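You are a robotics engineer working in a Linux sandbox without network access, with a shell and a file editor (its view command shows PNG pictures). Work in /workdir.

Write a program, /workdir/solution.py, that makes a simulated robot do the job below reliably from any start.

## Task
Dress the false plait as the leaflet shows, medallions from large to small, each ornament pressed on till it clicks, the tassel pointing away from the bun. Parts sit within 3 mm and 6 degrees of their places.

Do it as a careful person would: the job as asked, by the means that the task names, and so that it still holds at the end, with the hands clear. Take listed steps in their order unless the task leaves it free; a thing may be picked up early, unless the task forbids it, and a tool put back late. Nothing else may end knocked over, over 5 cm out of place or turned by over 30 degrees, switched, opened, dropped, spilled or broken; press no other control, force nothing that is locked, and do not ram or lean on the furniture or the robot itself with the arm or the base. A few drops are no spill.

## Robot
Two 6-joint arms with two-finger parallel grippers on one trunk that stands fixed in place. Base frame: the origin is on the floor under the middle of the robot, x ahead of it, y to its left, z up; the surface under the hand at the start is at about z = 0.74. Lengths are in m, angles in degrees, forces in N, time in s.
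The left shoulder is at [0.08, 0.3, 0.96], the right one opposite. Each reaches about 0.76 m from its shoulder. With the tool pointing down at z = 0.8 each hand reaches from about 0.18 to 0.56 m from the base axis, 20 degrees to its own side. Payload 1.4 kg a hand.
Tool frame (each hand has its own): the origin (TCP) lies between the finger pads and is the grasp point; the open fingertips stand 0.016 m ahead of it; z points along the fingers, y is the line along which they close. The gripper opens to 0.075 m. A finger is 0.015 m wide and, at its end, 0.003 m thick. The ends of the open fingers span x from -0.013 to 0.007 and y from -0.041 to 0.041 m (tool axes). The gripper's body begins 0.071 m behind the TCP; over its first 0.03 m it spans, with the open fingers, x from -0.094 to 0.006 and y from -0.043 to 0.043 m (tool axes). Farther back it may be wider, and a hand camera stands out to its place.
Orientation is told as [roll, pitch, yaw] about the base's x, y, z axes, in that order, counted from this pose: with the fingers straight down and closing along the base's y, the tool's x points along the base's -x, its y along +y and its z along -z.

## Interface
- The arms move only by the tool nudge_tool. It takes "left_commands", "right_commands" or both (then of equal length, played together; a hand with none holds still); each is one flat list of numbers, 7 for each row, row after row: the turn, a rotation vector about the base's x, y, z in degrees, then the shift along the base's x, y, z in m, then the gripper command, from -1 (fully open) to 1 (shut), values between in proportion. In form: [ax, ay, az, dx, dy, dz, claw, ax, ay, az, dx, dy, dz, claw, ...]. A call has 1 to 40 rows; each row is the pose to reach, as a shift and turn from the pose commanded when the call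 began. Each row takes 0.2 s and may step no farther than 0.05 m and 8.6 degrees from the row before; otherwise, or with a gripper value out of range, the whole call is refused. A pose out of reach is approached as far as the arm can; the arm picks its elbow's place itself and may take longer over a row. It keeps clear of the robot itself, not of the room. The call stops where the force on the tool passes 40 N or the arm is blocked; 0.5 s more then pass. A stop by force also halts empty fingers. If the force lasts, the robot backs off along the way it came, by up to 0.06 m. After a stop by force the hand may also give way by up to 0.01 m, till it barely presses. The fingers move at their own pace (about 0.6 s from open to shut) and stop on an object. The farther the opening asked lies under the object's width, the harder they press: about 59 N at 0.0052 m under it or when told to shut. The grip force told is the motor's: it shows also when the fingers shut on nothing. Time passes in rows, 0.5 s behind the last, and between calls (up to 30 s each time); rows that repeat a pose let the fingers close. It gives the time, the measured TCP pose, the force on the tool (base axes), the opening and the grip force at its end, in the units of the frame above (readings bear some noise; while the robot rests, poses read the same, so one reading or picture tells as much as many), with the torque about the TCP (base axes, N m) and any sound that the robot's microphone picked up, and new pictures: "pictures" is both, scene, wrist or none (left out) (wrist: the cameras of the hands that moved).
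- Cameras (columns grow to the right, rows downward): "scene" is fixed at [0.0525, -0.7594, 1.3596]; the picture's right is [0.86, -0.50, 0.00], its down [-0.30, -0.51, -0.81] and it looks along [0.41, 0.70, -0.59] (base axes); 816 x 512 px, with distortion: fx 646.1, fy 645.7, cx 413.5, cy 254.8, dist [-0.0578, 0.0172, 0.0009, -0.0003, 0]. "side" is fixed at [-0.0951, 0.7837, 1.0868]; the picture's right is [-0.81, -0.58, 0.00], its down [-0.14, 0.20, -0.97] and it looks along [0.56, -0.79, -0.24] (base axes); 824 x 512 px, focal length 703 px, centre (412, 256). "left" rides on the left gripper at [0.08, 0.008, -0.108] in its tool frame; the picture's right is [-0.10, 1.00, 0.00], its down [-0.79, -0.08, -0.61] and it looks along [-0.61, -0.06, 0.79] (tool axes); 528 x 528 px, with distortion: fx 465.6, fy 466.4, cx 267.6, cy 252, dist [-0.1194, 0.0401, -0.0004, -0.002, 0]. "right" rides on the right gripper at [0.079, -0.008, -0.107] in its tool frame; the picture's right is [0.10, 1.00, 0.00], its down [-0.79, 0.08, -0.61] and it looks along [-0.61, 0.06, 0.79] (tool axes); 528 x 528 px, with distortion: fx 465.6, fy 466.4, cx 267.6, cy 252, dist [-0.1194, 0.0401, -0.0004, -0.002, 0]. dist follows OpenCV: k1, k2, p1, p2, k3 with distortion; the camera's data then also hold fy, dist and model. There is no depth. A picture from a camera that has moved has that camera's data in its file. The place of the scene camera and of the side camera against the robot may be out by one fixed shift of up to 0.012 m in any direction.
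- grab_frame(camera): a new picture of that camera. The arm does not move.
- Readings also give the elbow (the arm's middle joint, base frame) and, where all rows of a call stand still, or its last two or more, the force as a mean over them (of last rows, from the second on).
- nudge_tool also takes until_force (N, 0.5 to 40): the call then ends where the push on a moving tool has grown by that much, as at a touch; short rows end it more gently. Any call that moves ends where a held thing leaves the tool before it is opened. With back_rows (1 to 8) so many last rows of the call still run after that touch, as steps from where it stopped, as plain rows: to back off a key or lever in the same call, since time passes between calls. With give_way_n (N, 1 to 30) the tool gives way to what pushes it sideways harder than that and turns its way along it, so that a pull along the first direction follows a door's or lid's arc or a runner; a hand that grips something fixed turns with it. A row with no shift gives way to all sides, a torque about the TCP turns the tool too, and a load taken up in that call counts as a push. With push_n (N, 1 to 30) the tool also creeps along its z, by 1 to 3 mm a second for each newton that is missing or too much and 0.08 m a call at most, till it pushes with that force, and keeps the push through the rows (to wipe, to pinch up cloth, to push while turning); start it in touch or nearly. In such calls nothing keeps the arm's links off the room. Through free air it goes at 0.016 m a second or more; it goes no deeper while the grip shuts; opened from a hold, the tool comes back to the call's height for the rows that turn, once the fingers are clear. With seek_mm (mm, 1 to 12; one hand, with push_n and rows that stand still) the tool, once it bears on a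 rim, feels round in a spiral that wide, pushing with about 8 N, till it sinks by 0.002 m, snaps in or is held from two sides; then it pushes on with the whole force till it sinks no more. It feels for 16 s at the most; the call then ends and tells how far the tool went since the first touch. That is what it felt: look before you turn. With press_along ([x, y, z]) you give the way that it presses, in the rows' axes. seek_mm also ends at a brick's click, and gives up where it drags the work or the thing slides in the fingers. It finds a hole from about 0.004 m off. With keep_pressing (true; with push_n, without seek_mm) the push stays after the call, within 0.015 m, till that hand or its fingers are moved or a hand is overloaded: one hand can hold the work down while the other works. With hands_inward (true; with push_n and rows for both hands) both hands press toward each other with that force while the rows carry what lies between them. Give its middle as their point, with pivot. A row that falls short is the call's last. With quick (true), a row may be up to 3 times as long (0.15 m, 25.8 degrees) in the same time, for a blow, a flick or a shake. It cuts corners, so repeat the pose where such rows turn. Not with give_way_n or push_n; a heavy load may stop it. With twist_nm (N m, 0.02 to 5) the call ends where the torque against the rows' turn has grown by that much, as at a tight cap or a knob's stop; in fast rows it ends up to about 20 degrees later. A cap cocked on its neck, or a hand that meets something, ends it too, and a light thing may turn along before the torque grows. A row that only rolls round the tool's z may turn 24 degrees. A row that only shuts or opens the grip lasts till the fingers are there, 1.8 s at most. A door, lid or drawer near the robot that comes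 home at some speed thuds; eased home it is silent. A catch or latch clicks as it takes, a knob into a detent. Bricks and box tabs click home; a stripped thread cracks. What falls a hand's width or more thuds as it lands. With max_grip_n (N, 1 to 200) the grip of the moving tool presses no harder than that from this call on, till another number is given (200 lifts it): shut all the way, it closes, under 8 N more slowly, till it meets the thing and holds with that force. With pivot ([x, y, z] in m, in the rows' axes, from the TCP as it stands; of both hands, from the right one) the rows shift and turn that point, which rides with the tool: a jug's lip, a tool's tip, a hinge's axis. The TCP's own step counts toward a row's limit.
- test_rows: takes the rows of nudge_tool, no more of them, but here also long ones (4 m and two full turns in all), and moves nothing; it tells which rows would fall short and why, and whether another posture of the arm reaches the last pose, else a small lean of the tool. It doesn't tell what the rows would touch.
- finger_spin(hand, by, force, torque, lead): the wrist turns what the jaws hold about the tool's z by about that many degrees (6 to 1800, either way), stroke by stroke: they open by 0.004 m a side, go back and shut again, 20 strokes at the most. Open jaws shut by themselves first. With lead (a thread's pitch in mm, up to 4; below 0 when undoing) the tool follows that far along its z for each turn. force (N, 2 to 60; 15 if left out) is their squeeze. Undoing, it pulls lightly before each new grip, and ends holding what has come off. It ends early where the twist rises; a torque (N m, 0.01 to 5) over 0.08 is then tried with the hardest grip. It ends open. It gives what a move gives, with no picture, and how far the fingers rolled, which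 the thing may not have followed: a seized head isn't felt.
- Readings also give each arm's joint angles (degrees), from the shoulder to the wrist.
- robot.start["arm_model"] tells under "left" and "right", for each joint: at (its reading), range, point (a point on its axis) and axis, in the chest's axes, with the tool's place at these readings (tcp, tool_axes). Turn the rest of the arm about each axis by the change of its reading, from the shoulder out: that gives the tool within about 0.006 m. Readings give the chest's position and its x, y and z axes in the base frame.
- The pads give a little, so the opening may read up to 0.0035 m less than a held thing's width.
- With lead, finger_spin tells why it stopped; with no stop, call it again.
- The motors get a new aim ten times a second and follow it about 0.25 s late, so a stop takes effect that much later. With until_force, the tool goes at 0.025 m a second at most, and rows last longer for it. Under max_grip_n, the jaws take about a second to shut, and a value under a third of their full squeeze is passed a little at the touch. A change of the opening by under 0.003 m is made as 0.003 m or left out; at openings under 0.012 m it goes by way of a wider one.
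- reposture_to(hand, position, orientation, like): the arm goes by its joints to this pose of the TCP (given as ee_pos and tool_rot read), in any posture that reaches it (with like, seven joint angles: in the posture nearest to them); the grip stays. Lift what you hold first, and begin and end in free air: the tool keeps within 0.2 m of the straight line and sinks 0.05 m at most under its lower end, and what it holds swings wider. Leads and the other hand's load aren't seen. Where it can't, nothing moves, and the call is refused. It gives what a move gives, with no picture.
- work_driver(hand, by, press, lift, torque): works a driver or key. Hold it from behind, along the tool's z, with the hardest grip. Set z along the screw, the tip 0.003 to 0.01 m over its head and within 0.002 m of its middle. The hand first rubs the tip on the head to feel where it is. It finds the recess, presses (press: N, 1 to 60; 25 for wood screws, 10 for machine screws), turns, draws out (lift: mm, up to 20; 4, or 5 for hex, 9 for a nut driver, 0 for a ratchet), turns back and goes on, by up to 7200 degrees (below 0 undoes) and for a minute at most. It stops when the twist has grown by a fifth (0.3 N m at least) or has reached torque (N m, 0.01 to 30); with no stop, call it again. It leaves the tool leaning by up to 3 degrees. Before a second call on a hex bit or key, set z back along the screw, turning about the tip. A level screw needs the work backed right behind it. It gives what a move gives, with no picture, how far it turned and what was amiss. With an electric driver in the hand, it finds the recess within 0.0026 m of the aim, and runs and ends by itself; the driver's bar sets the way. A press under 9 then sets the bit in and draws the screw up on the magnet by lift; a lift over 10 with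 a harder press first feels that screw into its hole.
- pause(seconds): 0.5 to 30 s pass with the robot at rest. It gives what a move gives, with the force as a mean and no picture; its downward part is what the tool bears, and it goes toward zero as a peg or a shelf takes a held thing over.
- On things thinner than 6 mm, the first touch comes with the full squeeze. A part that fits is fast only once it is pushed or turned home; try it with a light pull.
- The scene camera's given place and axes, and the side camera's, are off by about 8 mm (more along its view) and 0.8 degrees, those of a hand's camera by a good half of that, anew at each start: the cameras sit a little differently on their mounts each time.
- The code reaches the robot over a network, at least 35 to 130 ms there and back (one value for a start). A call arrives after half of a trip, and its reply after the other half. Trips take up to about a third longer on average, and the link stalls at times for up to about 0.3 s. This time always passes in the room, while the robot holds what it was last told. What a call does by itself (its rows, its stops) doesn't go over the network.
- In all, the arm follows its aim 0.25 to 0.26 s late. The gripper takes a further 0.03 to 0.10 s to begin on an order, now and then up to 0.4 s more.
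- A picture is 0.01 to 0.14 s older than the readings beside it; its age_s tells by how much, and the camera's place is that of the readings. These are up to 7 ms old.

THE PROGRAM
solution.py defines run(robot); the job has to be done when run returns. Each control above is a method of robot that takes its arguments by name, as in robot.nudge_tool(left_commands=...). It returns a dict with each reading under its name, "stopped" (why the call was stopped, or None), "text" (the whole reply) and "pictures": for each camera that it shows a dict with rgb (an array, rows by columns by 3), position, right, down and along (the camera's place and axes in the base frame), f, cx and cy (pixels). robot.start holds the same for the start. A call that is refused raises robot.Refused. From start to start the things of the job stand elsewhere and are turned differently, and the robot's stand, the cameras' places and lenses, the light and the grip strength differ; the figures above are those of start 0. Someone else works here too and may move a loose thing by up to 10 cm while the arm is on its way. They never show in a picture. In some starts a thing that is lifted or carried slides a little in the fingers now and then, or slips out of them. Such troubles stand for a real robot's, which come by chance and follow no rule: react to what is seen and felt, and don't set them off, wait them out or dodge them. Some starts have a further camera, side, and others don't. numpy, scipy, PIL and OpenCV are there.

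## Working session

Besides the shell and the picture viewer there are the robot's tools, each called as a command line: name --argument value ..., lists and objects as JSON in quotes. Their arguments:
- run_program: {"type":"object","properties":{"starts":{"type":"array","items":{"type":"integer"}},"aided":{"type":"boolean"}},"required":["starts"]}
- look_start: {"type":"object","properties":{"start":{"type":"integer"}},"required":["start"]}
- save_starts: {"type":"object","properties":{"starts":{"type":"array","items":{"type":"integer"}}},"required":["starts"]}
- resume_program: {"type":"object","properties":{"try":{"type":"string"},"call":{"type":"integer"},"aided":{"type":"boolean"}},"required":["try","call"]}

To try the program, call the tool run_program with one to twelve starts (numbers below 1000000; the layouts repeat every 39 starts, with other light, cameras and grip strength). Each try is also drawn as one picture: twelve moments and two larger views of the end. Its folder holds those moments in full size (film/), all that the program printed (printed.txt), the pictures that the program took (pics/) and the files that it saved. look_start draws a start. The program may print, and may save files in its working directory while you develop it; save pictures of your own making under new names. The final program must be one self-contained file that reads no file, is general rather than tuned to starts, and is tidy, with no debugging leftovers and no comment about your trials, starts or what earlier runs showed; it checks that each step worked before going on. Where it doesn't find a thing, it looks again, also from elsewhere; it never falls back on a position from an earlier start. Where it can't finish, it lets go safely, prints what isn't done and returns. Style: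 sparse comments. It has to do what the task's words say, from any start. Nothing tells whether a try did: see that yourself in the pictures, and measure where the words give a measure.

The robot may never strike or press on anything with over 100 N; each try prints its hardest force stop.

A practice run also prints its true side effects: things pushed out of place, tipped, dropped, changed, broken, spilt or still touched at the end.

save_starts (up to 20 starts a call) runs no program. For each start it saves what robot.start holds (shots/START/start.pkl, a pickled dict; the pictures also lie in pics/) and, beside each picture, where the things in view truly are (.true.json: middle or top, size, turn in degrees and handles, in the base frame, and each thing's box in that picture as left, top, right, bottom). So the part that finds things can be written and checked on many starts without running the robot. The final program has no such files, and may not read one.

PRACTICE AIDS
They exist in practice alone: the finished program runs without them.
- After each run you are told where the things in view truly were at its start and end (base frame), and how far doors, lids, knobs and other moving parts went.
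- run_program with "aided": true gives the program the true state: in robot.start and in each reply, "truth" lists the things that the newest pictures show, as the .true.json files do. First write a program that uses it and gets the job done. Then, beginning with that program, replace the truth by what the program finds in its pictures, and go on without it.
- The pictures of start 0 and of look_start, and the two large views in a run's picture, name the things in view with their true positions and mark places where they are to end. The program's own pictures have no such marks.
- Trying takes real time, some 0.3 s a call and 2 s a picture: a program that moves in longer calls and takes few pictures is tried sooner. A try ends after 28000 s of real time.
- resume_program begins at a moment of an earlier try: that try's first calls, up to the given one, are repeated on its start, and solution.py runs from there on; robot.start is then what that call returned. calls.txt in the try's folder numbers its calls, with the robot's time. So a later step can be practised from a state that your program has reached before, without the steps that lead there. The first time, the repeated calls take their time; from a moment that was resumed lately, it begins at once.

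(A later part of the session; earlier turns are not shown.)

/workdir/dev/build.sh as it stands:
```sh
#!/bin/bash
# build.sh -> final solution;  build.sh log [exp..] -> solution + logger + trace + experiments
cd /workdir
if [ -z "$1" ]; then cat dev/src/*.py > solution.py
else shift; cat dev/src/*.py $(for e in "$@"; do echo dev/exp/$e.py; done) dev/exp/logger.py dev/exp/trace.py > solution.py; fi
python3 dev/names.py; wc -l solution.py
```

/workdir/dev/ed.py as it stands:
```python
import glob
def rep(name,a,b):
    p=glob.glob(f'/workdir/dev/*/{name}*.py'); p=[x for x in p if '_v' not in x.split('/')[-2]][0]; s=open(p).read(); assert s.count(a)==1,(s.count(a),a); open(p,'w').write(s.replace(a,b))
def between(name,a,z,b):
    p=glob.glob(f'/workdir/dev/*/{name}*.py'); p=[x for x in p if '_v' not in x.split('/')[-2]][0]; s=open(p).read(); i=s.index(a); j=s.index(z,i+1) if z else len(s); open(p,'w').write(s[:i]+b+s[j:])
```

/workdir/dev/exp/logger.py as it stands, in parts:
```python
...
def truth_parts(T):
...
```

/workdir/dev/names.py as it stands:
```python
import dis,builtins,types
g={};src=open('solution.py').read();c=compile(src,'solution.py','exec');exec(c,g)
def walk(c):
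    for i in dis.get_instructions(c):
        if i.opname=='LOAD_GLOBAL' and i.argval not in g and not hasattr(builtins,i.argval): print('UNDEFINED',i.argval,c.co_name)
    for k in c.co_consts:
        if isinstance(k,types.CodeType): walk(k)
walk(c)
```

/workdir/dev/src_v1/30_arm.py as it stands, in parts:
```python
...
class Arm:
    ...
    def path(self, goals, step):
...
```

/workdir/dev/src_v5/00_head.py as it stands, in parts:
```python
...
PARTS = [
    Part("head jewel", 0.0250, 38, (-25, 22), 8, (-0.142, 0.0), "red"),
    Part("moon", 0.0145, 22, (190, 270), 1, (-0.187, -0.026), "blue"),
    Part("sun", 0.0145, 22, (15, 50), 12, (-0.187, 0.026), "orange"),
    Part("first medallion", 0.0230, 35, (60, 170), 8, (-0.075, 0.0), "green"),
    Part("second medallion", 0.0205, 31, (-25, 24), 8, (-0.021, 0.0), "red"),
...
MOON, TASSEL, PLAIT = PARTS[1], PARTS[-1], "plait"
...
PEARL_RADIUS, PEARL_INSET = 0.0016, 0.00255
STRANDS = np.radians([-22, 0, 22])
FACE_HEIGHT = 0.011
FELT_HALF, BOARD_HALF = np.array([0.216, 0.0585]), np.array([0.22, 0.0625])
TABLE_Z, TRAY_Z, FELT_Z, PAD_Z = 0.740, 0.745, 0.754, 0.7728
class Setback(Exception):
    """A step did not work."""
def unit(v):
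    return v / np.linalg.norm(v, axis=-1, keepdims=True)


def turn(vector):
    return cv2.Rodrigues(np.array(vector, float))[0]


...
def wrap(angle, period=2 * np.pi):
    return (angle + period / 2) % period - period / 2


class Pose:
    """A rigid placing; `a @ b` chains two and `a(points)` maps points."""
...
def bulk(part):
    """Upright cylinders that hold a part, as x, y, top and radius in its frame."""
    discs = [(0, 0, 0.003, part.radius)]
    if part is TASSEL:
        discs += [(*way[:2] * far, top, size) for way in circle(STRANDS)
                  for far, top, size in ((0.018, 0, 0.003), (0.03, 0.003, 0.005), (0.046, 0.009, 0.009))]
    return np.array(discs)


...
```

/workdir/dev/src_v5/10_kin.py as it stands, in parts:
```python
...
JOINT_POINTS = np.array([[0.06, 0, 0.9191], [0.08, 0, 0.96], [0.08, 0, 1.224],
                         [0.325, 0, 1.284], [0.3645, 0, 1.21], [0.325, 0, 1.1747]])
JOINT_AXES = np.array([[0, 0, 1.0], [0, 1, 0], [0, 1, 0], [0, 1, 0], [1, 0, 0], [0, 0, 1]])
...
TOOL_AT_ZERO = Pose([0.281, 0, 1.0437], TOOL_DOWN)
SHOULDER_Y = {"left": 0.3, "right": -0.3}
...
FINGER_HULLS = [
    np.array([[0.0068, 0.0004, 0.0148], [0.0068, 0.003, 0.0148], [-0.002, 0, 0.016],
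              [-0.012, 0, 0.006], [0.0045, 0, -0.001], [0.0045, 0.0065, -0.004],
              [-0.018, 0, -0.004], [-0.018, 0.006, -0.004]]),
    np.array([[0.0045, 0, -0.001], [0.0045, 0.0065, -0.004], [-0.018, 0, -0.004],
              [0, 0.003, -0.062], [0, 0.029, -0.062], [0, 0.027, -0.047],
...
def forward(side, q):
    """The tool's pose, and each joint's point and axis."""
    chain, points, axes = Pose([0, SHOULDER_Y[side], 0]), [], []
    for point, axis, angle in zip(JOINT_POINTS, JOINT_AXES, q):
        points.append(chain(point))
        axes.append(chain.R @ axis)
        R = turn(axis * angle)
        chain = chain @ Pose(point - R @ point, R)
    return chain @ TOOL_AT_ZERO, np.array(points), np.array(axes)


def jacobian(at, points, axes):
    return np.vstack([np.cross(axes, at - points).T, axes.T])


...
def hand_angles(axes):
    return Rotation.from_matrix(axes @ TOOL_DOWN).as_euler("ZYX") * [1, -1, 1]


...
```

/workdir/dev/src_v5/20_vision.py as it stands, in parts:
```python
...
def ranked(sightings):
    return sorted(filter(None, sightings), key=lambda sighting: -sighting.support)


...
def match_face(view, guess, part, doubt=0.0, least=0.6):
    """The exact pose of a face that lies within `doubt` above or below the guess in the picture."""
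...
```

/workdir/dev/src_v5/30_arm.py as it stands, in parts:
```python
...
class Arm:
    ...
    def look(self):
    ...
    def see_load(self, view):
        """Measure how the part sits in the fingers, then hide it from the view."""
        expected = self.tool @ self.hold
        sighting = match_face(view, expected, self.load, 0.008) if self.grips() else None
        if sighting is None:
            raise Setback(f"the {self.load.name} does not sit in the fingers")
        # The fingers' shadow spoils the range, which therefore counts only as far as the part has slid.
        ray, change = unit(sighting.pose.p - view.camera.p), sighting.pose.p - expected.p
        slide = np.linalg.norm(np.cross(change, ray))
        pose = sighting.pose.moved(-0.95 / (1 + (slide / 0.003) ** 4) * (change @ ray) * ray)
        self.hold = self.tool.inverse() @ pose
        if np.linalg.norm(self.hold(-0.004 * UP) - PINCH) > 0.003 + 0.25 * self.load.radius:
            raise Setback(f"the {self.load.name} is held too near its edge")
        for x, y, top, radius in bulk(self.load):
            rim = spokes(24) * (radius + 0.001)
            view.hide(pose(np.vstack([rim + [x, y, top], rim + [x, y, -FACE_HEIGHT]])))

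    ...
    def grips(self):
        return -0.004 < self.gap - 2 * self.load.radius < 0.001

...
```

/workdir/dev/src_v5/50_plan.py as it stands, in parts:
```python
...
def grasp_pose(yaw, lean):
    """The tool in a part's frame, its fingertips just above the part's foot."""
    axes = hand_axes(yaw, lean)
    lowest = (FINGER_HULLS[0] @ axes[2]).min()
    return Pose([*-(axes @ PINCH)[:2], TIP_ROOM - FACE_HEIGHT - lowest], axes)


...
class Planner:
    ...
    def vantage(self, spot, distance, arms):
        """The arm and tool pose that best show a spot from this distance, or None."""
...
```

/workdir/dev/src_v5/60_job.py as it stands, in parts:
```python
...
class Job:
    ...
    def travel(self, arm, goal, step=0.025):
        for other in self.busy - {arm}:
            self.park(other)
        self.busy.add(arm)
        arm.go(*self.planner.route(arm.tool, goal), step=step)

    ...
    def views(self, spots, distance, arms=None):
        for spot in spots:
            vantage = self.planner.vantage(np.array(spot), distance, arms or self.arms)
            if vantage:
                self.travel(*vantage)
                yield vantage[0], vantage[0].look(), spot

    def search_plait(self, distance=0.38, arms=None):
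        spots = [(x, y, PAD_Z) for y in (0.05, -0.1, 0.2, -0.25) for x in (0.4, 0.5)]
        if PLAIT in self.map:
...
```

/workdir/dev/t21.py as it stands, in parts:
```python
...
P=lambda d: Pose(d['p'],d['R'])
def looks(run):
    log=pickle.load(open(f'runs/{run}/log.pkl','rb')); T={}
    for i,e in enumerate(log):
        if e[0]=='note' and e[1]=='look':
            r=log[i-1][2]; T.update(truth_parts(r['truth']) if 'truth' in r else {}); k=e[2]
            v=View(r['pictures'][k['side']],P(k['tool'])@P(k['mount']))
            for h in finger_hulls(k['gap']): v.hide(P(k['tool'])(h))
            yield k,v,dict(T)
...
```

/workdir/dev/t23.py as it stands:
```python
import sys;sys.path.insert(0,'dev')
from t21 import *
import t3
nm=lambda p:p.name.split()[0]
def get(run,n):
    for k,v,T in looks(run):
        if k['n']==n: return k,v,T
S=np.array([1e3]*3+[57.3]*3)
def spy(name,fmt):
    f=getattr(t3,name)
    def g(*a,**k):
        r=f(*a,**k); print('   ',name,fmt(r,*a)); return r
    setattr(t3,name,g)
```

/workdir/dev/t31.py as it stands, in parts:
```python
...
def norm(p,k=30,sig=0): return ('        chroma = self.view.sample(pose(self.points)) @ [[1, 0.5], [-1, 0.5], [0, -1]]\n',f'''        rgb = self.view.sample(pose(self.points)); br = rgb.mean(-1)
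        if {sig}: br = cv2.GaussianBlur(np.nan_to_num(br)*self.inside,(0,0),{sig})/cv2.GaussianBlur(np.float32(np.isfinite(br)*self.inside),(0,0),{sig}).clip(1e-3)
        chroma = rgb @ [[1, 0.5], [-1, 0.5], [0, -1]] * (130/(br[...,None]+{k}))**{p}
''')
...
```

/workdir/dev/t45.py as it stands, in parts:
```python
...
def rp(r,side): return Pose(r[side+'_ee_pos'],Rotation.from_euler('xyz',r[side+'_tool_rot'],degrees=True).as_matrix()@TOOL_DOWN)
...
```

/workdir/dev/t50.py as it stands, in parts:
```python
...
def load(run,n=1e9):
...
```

View /workdir/dev/a.png

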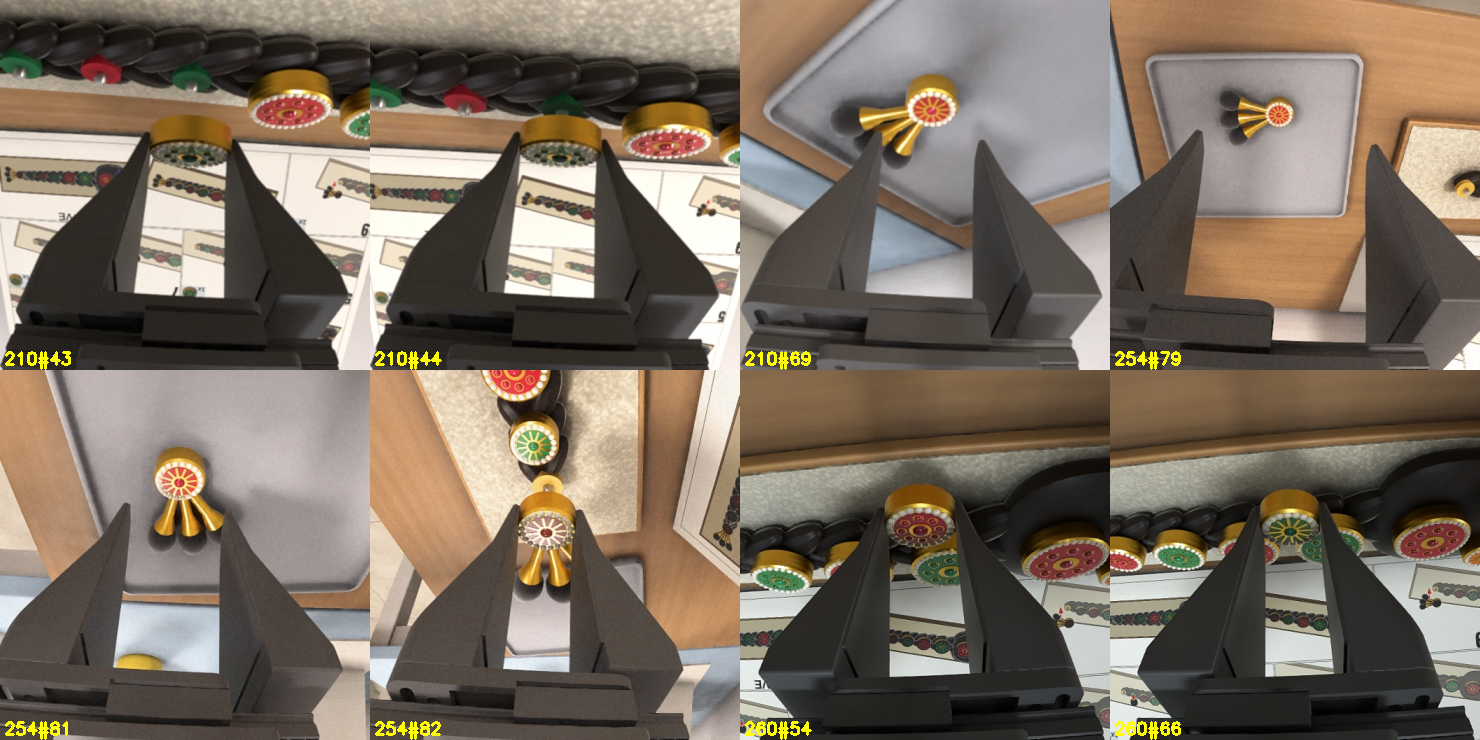

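```bash
cd /workdir; cat > dev/t56.py <<'E'
# tassel takes: gap, grip, what happens to the tassel while closing, and slips
import sys,re;sys.path.insert(0,'dev')
from t45 import *
for d in sorted(glob.glob('runs/02[1356]_*')):
    log=[e for e in pickle.load(open(d+'/log.pkl','rb')) if e[0]!='note' and not isinstance(e[2],str)]; T={}; last=0
    for i,(n,kw,r) in enumerate(log):
        T0=dict(T); T.update(truth_parts(r.get('truth',[])))
        if 'right_commands' in kw:
            c=kw['right_commands'][6]
            if c==1 and last<1 and r['right_finger_gap']<.0262 and r['right_ee_pos'][2]<.775 and np.linalg.norm(T[TASSEL].p-r['right_ee_pos'])<.05:
                nx=log[i+1][2]; a=np.degrees(hand_angles(rp(r,'right').R))
                print(d[9:]+' %.1f %.0f %+.0f/%.0f %.1f'%(r['right_finger_gap']*1e3,r['right_grip_force'],wrap(a[0]-np.degrees(T[TASSEL].yaw),180),a[1],nx['right_finger_gap']*1e3),'SLIP' if nx['stopped'] else '',end=' | ')
            last=c
E
python3 dev/t56.py | sed 's/start//g'; echo; cat > dev/t57.py <<'E'
import sys;sys.path.insert(0,'dev')
from t23 import *
from multiprocessing import Pool
def job(run):
    o=[]
    for k,v,T in looks(run):
        if not k['hold']: continue
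        p=PARTS[min(k['dressed'],8)]; e=P(k['tool'])@P(k['hold']); ray=unit(e.p-v.camera.p); x=[]
        for d in (0,.008):
            s=match_face(v,e,p,d,0); x+=[s.support,np.linalg.norm(np.cross(s.pose.p-e.p,ray))*1e3] if s else [0,0]
        o.append((run,k['n'],nm(p),np.degrees(np.arccos(-ray[2])),*x))
    return o
if __name__=='__main__':
    cv2.setNumThreads(1); R=sum(Pool(2).map(job,[d[5:] for d in sorted(glob.glob('runs/02[56]_*'))]),[]); A=np.array([r[3:] for r in R])
    print(len(A),np.percentile(A,[0,1,50,99,100],axis=0))
    for r in R:
        if r[4]<.72 or r[6]<r[4]-.03 or max(r[5],r[7])>2: print(*r[:3],np.array(r[3:]))
E
OMP_NUM_THREADS=1 python3 dev/t57.py
```

```text
1003 24.4 56 +11/10 24.4  | 10075 24.4 56 +12/9 24.4  | 11083 24.5 56 +13/10 24.5  | 12091 24.6 51 +15/13 24.6  | 2011 24.5 55 +13/11 0.0 SLIP | 2011 24.4 56 -17/3 24.4  | 3019 24.5 58 +20/13 24.5  | 4027 24.4 58 +17/13 24.4  | 5035 24.6 55 +16/11 24.6  | 6043 24.5 50 -14/11 24.5  | 7051 24.4 56 -13/13 24.4  | 8059 24.4 58 +13/13 24.4  | 9067 24.4 54 +17/11 24.4  | 196 24.4 51 +15/4 24.4  | 199 24.4 56 +14/12 24.4  | 206 24.6 56 +13/7 24.6  | 208 24.3 56 +15/14 24.3  | 223 24.6 56 +10/9 24.6  | 235 24.5 51 +15/13 24.5  | 238 24.3 55 +13/11 24.3  | 242 24.4 58 -17/19 24.4  | 245 24.5 56 +13/12 24.5  | 249 24.8 50 +36/18 24.8  | 250 24.5 58 +22/13 24.5  | 251 24.3 53 +15/12 24.3  | 252 24.6 50 -15/12 24.6  | 253 24.5 54 -12/14 24.5  | 268 24.5 60 -18/16 24.5  | 210 24.8 50 +25/18 24.8  | 238 24.6 55 +14/11 24.6  | 254 24.4 60 +18/13 0.0 SLIP | 254 24.4 60 -12/12 24.4  | 254 24.8 60 +31/21 24.8  | 255 24.4 54 +17/12 24.4  | 257 24.5 53 +13/11 24.5  | 258 24.5 55 +14/12 24.5  | 259 24.4 58 +12/13 24.4  | 260 24.5 54 +14/12 24.5  | 261 24.5 60 +15/11 24.5  | 262 24.6 56 +11/10 24.6  | 288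 24.8 50 +32/16 24.8  | 327 24.8 50 +36/17 24.8  | 
719 [[39.63  0.3   0.    0.56  0.  ]
 [45.24  0.7   0.    0.7   0.  ]
 [54.95  0.91  0.01  0.91  0.01]
 [74.19  0.96  1.36  0.96  1.56]
 [76.39  0.97  2.28  0.97 10.87]]
025_start210 38 second [54.81  0.95  2.28  0.95  2.28]
025_start249 12 head [74.64  0.71  0.91  0.71  0.91]
025_start249 13 head [73.07  0.71  0.03  0.71  0.04]
025_start249 14 head [72.9  0.7  0.   0.7  0. ]
025_start249 62 fifth [67.32  0.68  0.22  0.68  0.23]
025_start249 63 fifth [66.32  0.66  0.03  0.65  0.  ]
025_start249 64 fifth [66.8   0.67  0.03  0.67  0.01]
025_start253 18 moon [69.62  0.89  0.41  0.85  0.5 ]
025_start288 10 head [76.39  0.7   0.31  0.7   0.31]
025_start288 11 head [75.27  0.7   0.04  0.7   0.04]
025_start288 12 head [75.3   0.7   0.04  0.7   0.04]
025_start288 16 moon [62.54  0.94  2.28  0.94  2.32]
026_start210 44 third [72.66  0.77  0.01  0.81 10.87]
026_start254 23 moon [58.81  0.69  0.6   0.79  0.11]
026_start254 82 tassel [46.4   0.65  0.22  0.56  1.33]
026_start288 71 tassel [54.53  0.3   1.31  0.89  3.03]
```

```bash
cd /workdir/dev; python3 - <<'E'
from ed import *
rep('30','''        sighting = match_face(view, expected, self.load, 0.008) if self.grips() else None
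        if sighting is None:
            raise Setback(f"the {self.load.name} does not sit in the fingers")
''','''        sightings = ranked(match_face(view, expected, self.load, doubt) for doubt in (0, 0.008))
        if not sightings or not self.grips():
            raise Setback(f"the {self.load.name} does not sit in the fingers")
        sighting = max(sightings, key=lambda each: each.support - 10 * np.linalg.norm(each.pose.p - expected.p))
''')
rep('00','''                  for far, top, size in ((0.018, 0, 0.003), (0.03, 0.003, 0.005), (0.046, 0.009, 0.009))]''','''                  for far, top, size in STRAND_DISCS]''')
rep('00','''STRANDS = np.radians([-22, 0, 22])
''','''STRANDS = np.radians([-22, 0, 22])
STRAND_DISCS = [(0.018, 0, 0.003), (0.024, 0.002, 0.005), (0.03, 0.003, 0.005), (0.046, 0.009, 0.009)]
''')
E
cd ..; cat > dev/t58.py <<'E'
import sys;sys.path.insert(0,'dev')
from t50 import *
discs=bulk(TASSEL)[1:]
for extra in (0,1):
  for lean in (4,12,20,33):
    o=[]
    for yaw in (0,15,30,45,60,90,120,135,150,165,180):
        H=[np.vstack([FINGER_HULLS[0]]+[[-.007,0,.011]]*extra)]
        f=np.vstack([(h+[0,TASSEL.radius+g,0])*[1,s,1] for h in H for s in (-1,1) for g in (0,.009)]); pts=grasp_pose(np.radians(yaw),np.radians(lean))(f)
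        room=np.maximum(np.linalg.norm(pts[:,None,:2]-discs[:,:2],axis=-1)-discs[:,3],3*(pts[:,2:]-discs[:,2])).min(); o.append(room*1e3)
    print(extra,lean,np.round(o,1))
E
python3 dev/t58.py
```

```text
0 4 [ 5.   2.2 -0.9 -1.  -3.2 -2.1 -2.  -1.9  2.1  5.7  9.5]
0 12 [ 6.9  4.5  2.6  1.  -3.2 -1.6 -2.5 -1.3  2.7  6.3 10. ]
0 20 [11.1  7.7  4.3  0.5 -3.2 -0.9 -3.1 -0.7  3.3  6.9 10.6]
0 33 [10.7  7.1  3.6 -0.2 -2.9 -1.4 -3.8  0.6  4.6  8.2 10.5]
1 4 [ 5.   2.2 -0.9 -3.1 -3.2 -3.4 -2.  -1.9  2.1  5.7  9.5]
1 12 [ 6.9  4.5  1.  -2.9 -3.2 -3.2 -2.5 -1.3  2.7  6.3 10. ]
1 20 [ 8.6  4.8  1.4 -2.5 -3.2 -2.9 -3.1 -0.7  3.3  6.9 10.6]
1 33 [ 9.4  5.6  3.6 -0.9 -2.9 -1.4 -3.8  0.6  4.6  8.2 10.5]
```

```bash
cd /workdir/dev; python3 - <<'E'
from ed import *
rep('10','[-0.018, 0, -0.004], [-0.018, 0.006, -0.004]]),','[-0.018, 0, -0.004], [-0.018, 0.006, -0.004], [-0.007, 0, 0.011]]),')
between('10','    chain, points, axes = Pose','def jacobian','''    link, points, axes = Pose([0, SHOULDER_Y[side], 0]), [], []
    for point, axis, angle in zip(JOINT_POINTS, JOINT_AXES, q):
        points.append(link(point))
        axes.append(link.R @ axis)
        R = turn(axis * angle)
        link = link @ Pose(point - R @ point, R)
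    return link @ TOOL_AT_ZERO, np.array(points), np.array(axes)


''')
rep('60','''            if vantage:
                self.travel(*vantage)
                yield vantage[0], vantage[0].look(), spot
''','''            if vantage:
                arm, goal = vantage
                with suppress(Setback):
                    self.travel(arm, goal)
                yield arm, arm.look(), spot
''')
E
cd ..; dev/build.sh; awk 'length>112 {print FILENAME":"FNR": "length}' dev/src/*.py; cat runs/02[56]_*/printed.txt | grep -i -E "warn|error" | sort | uniq -c; ls runs/ | head -20 | tr '\n' ' '; ls runs/001*/pics runs/002*/pics 2>/dev/null | head -30 | tr '\n' ' '; cat dev/rect.py | head -30
```

```text
1334 solution.py
dev/src/20_vision.py:330: 117
dev/src/20_vision.py:349: 113
dev/src/20_vision.py:456: 113
dev/src/20_vision.py:457: 115
dev/src/30_arm.py:167: 120
dev/src/30_arm.py:169: 120
dev/src/50_plan.py:69: 114
dev/src/50_plan.py:125: 121
dev/src/60_job.py:33: 118
002_start1 004_start0 005_start0 005_start2 006_start2 007_start13 007_start2 007_start34 008_start0 009_start0 010_start0 010_start14 010_start5 010_start7 011_start0 012_start0 013_start0 013_start3 014_start0 015_start0 runs/002_start1/pics: 000_left.json 000_left.png 000_right.json 000_right.png 000_scene.json 000_scene.png 000_side.json 000_side.png import sys,pickle,cv2;sys.path.insert(0,'dev')
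from kin import *
from mont import mont
from tab import things
from scipy.optimize import least_squares
np.set_printoptions(precision=2,suppress=True,linewidth=200)
def proj(p,R,C,X):
    P=(X-C)@R; x,y=P[...,0]/P[...,2],P[...,1]/P[...,2]; k1,k2,p1,p2,k3=p['dist']; r=x*x+y*y; s=1+r*(k1+r*k2)
    return np.stack([p['f']*(x*s+2*p1*x*y+p2*(r+2*x*x))+p['cx'],p['fy']*(y*s+p1*(r+2*y*y)+2*p2*x*y)+p['cy']],-1)
def load(d):
    log=[e for e in pickle.load(open(d+'/log.pkl','rb')) if e['r']['pictures']]
    return log,[e['r']['pictures'][e['side']] for e in log],pickle.load(open(d+'/sfm.pkl','rb'))
if __name__=='__main__':
    ims=[]
    for s in (2,13,34):
        log,pics,S=load(f'runs/007_start{s}'); X=S['X']
        im=np.zeros((560,1400,3),np.uint8); x0=np.median(X[:,0])
        for x in X:
            cv2.circle(im,(int((x[0]-x0)*2500+400),int(540-(x[2]-.72)*2500)),1,(255,255,255))
            if x[2]<.8: cv2.circle(im,(int((x[1])*1200+1050),int(540-(x[2]-.72)*2500)),1,(255,255,0))
        ims.append(im[250:])
    cv2.imwrite('dev/a.png',mont(ims,1))
```

```bash
cd /workdir; ls dev dev/src; wc -l dev/src/*
```

```text
dev:
G.pkl
a.png
an1.py
an2.py
an3.py
b.png
base0.py
base1.py
build.sh
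cal.py
cams.pkl
ed.py
exp
face.py
fing.py
kin.py
kin0.py
lay.py
level.py
m_scene.png
m_side.png
mont.py
moves.pkl
moves.py
mp.py
names.py
padmodel.py
pics.py
rect.py
sfm.py
src
src_v1
src_v2
src_v3
src_v4
src_v5
stat.py
summ.sh
t1.pkl
t1.py
t10.pkl
t10.py
t11.py
t12.py
t13.py
t14.py
t15.py
t16.py
t17.pkl
t17.py
t18.py
t19.py
t2.py
t20.py
t21.pkl
t21.py
t22.py
t23.py
t24.py
t25.pkl
t25.py
t26.py
t27.pkl
t27.py
t28.py
t29.py
t3.py
t30.py
t31.py
t32.py
t33.py
t34.py
t35.pkl
t35.py
t36.py
t37.py
t38.py
t39.pkl
t39.py
t4.py
t40.py
t41.py
t42.npy
t42.py
t43.py
t44.py
t45.py
t46.py
t47.pkl
t47.py
t48.py
t49.py
t5.py
t50.py
t51.py
t52.py
t53.py
t54.py
t55.py
t56.py
t57.py
t58.py
t6.py
t7.py
t8.py
t9.py
tab.py
tilted_vision_backup.txt
vis0.py
z1.py

dev/src:
00_head.py
10_kin.py
20_vision.py
30_arm.py
40_map.py
50_plan.py
60_job.py
  115 dev/src/00_head.py
   72 dev/src/10_kin.py
  462 dev/src/20_vision.py
  198 dev/src/30_arm.py
   85 dev/src/40_map.py
  150 dev/src/50_plan.py
  252 dev/src/60_job.py
 1334 total
```

```bash
cd /workdir; cat dev/build.sh; cat dev/summ.sh; cat dev/src/00*; cat dev/src/10*
```

```text
#!/bin/bash
# build.sh -> final solution;  build.sh log [exp..] -> solution + logger + trace + experiments
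cd /workdir
if [ -z "$1" ]; then cat dev/src/*.py > solution.py
else shift; cat dev/src/*.py $(for e in "$@"; do echo dev/exp/$e.py; done) dev/exp/logger.py dev/exp/trace.py > solution.py; fi
python3 dev/names.py; wc -l solution.py
#!/bin/bash
# summ.sh PREFIX : setbacks with context
cd /workdir
for d in runs/$1*; do echo "== $d"; grep -B${2:-1} -A${3:-2} -E "^(Setback|No click|Not fin)" $d/out.txt | grep -v '^$' | sed 's/ off \[.*\] / /; s/  */ /g' | cut -c1-150; done
"""Dress the false plait: find each ornament, carry it to its stud and press it home."""
from collections import namedtuple
from contextlib import suppress
from itertools import chain, combinations, product

import cv2
import numpy as np
from scipy.linalg import block_diag
from scipy.ndimage import gaussian_filter1d, maximum_filter
from scipy.spatial.transform import Rotation

UP = np.array([0.0, 0.0, 1.0])

# The kit in the leaflet's order. Studs are in the plait's frame, whose x runs
# from the bun to the tassel. A face repeats `folds` times in a full turn.
Part = namedtuple("Part", "name radius pearls hues folds stud pad")
PARTS = [
    Part("head jewel", 0.0250, 38, (-25, 22), 8, (-0.142, 0.0), "red"),
    Part("moon", 0.0145, 22, (190, 270), 1, (-0.187, -0.026), "blue"),
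    Part("sun", 0.0145, 22, (15, 50), 12, (-0.187, 0.026), "orange"),
    Part("first medallion", 0.0230, 35, (60, 170), 8, (-0.075, 0.0), "green"),
    Part("second medallion", 0.0205, 31, (-25, 24), 8, (-0.021, 0.0), "red"),
    Part("third medallion", 0.0180, 27, (60, 170), 8, (0.028, 0.0), "green"),
    Part("fourth medallion", 0.0155, 23, (-25, 21), 8, (0.072, 0.0), "red"),
    Part("fifth medallion", 0.0130, 20, (38, 170), 12, (0.111, 0.0), "green"),
    Part("tassel", 0.0130, 20, (-25, 33), 1, (0.148, 0.0), "yellow"),
]
MOON, TASSEL, PLAIT = PARTS[1], PARTS[-1], "plait"
PAD_CHROMA = {"red": (1, -1, 0), "green": (-1, 1, 0), "blue": (-1, 0, 1),
              "orange": (1, 0, -1), "yellow": (0.5, 0.5, -1)}
PAD_RADIUS, PIN_RADIUS, PIN_HEIGHT = 0.0095, 0.0027, 0.0065
PEARL_RADIUS, PEARL_INSET = 0.0016, 0.00255
STRANDS = np.radians([-22, 0, 22])
STRAND_DISCS = [(0.018, 0, 0.003), (0.024, 0.002, 0.005), (0.03, 0.003, 0.005), (0.046, 0.009, 0.009)]
FACE_HEIGHT = 0.011
FELT_HALF, BOARD_HALF = np.array([0.216, 0.0585]), np.array([0.22, 0.0625])
TABLE_Z, TRAY_Z, FELT_Z, PAD_Z = 0.740, 0.745, 0.754, 0.7728


class Setback(Exception):
    """A step did not work."""


def unit(v):
    return v / np.linalg.norm(v, axis=-1, keepdims=True)


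def turn(vector):
    return cv2.Rodrigues(np.array(vector, float))[0]


def turn_vector(matrix):
    return Rotation.from_matrix(matrix).as_rotvec()


def circle(angles):
    return np.stack([np.cos(angles), np.sin(angles), np.zeros_like(angles)], -1)


def spokes(count):
    return circle(np.arange(count) * 2 * np.pi / count)


def wrap(angle, period=2 * np.pi):
    return (angle + period / 2) % period - period / 2


class Pose:
    """A rigid placing; `a @ b` chains two and `a(points)` maps points."""

    def __init__(self, p=(0, 0, 0), R=np.eye(3)):
        self.p, self.R = np.array(p, float), np.array(R, float)

    def __call__(self, points):
        return np.asarray(points) @ self.R.T + self.p

    def __matmul__(self, other):
        return Pose(self(other.p), self.R @ other.R)

    def __sub__(self, other):
        return np.r_[self.p - other.p, turn_vector(self.R @ other.R.T)]

    def inverse(self):
        return Pose(-self.p @ self.R, self.R.T)

    def moved(self, shift=(0, 0, 0), spin=(0, 0, 0)):
        return Pose(self.p + shift, turn(spin) @ self.R)

    @property
    def yaw(self):
        return np.arctan2(self.R[1, 0] - self.R[0, 1], self.R[0, 0] + self.R[1, 1])

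    @property
    def tilt(self):
        return np.arccos(np.clip(self.R[2, 2], -1, 1))


def level(p, yaw=0.0):
    return Pose(p, turn(UP * yaw))


def bulk(part):
    """Upright cylinders that hold a part, as x, y, top and radius in its frame."""
    discs = [(0, 0, 0.003, part.radius)]
    if part is TASSEL:
        discs += [(*way[:2] * far, top, size) for way in circle(STRANDS)
                  for far, top, size in STRAND_DISCS]
    return np.array(discs)


def seat(part):
    """Where a part's face belongs, in the plait's frame."""
    return Pose([*part.stud, FACE_HEIGHT])


# ---------------------------------------------------------------- kinematics

JOINT_POINTS = np.array([[0.06, 0, 0.9191], [0.08, 0, 0.96], [0.08, 0, 1.224],
                         [0.325, 0, 1.284], [0.3645, 0, 1.21], [0.325, 0, 1.1747]])
JOINT_AXES = np.array([[0, 0, 1.0], [0, 1, 0], [0, 1, 0], [0, 1, 0], [1, 0, 0], [0, 0, 1]])
JOINT_LIMITS = np.radians([[-140, -88, -88, -178, -88, -118], [140, 118, 85, -2, 88, 118]])
FOREARM = 0.06 + 0.245j
LEAST_BEND = 0.3
TOOL_DOWN = np.diag([-1.0, 1.0, -1.0])
TOOL_AT_ZERO = Pose([0.281, 0, 1.0437], TOOL_DOWN)
SHOULDER_Y = {"left": 0.3, "right": -0.3}
FULL_GAP = 0.075
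FINGERTIP = np.array([0.0068, 0.00166, 0.0148])
PINCH = np.array([0.0005, 0.0, 0.0115])
FINGER_HULLS = [
    np.array([[0.0068, 0.0004, 0.0148], [0.0068, 0.003, 0.0148], [-0.002, 0, 0.016],
              [-0.012, 0, 0.006], [0.0045, 0, -0.001], [0.0045, 0.0065, -0.004],
              [-0.018, 0, -0.004], [-0.018, 0.006, -0.004], [-0.007, 0, 0.011]]),
    np.array([[0.0045, 0, -0.001], [0.0045, 0.0065, -0.004], [-0.018, 0, -0.004],
              [0, 0.003, -0.062], [0, 0.029, -0.062], [0, 0.027, -0.047],
              [-0.065, 0.003, -0.064], [-0.065, 0.029, -0.07]]),
]


def forward(side, q):
    """The tool's pose, and each joint's point and axis."""
    link, points, axes = Pose([0, SHOULDER_Y[side], 0]), [], []
    for point, axis, angle in zip(JOINT_POINTS, JOINT_AXES, q):
        points.append(link(point))
        axes.append(link.R @ axis)
        R = turn(axis * angle)
        link = link @ Pose(point - R @ point, R)
    return link @ TOOL_AT_ZERO, np.array(points), np.array(axes)


def jacobian(at, points, axes):
    return np.vstack([np.cross(axes, at - points).T, axes.T])


def inverse(side, goal, least_bend=0.0):
    """The joint angles that put the tool at goal, or as near as the elbow's least bend allows."""
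    hand = goal @ TOOL_AT_ZERO.inverse()
    x, y, z = hand([0.325, 0, 1.21]) - [0.06, SHOULDER_Y[side], 0.96]
    swing = np.arctan2(y, x)
    R = turn(-swing * UP) @ hand.R
    pitch = np.arctan2(R[0, 2], R[2, 2])
    reach = complex(z, np.hypot(x, y) - 0.02) + 0.074 * np.exp(1j * pitch)
    upper, lower = 0.264, abs(FOREARM)
    bend = np.arccos(np.clip((abs(reach) ** 2 - upper ** 2 - lower ** 2) / (2 * upper * lower),
                             -1, np.cos(least_bend)))
    shoulder, elbow = np.angle(reach / (upper + lower * np.exp(1j * bend))), bend - np.angle(FOREARM)
    return np.array([swing, shoulder, elbow, pitch - shoulder - elbow,
                     np.arcsin(-R[1, 2]), np.arctan2(R[1, 0], R[1, 1])])


def elbow_bend(q):
    return q[2] + np.angle(FOREARM)


def hand_axes(yaw, lean, roll=0.0):
    """Tool axes with the fingers leaning outward by `lean` toward `yaw`."""
    return turn(UP * yaw) @ turn([0, -lean, 0]) @ turn([roll, 0, 0]) @ TOOL_DOWN


def hand_angles(axes):
    return Rotation.from_matrix(axes @ TOOL_DOWN).as_euler("ZYX") * [1, -1, 1]


def finger_hulls(gap):
    return [(hull + [0, gap / 2, 0]) * [1, sign, 1] for hull in FINGER_HULLS for sign in (-1, 1)]
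```

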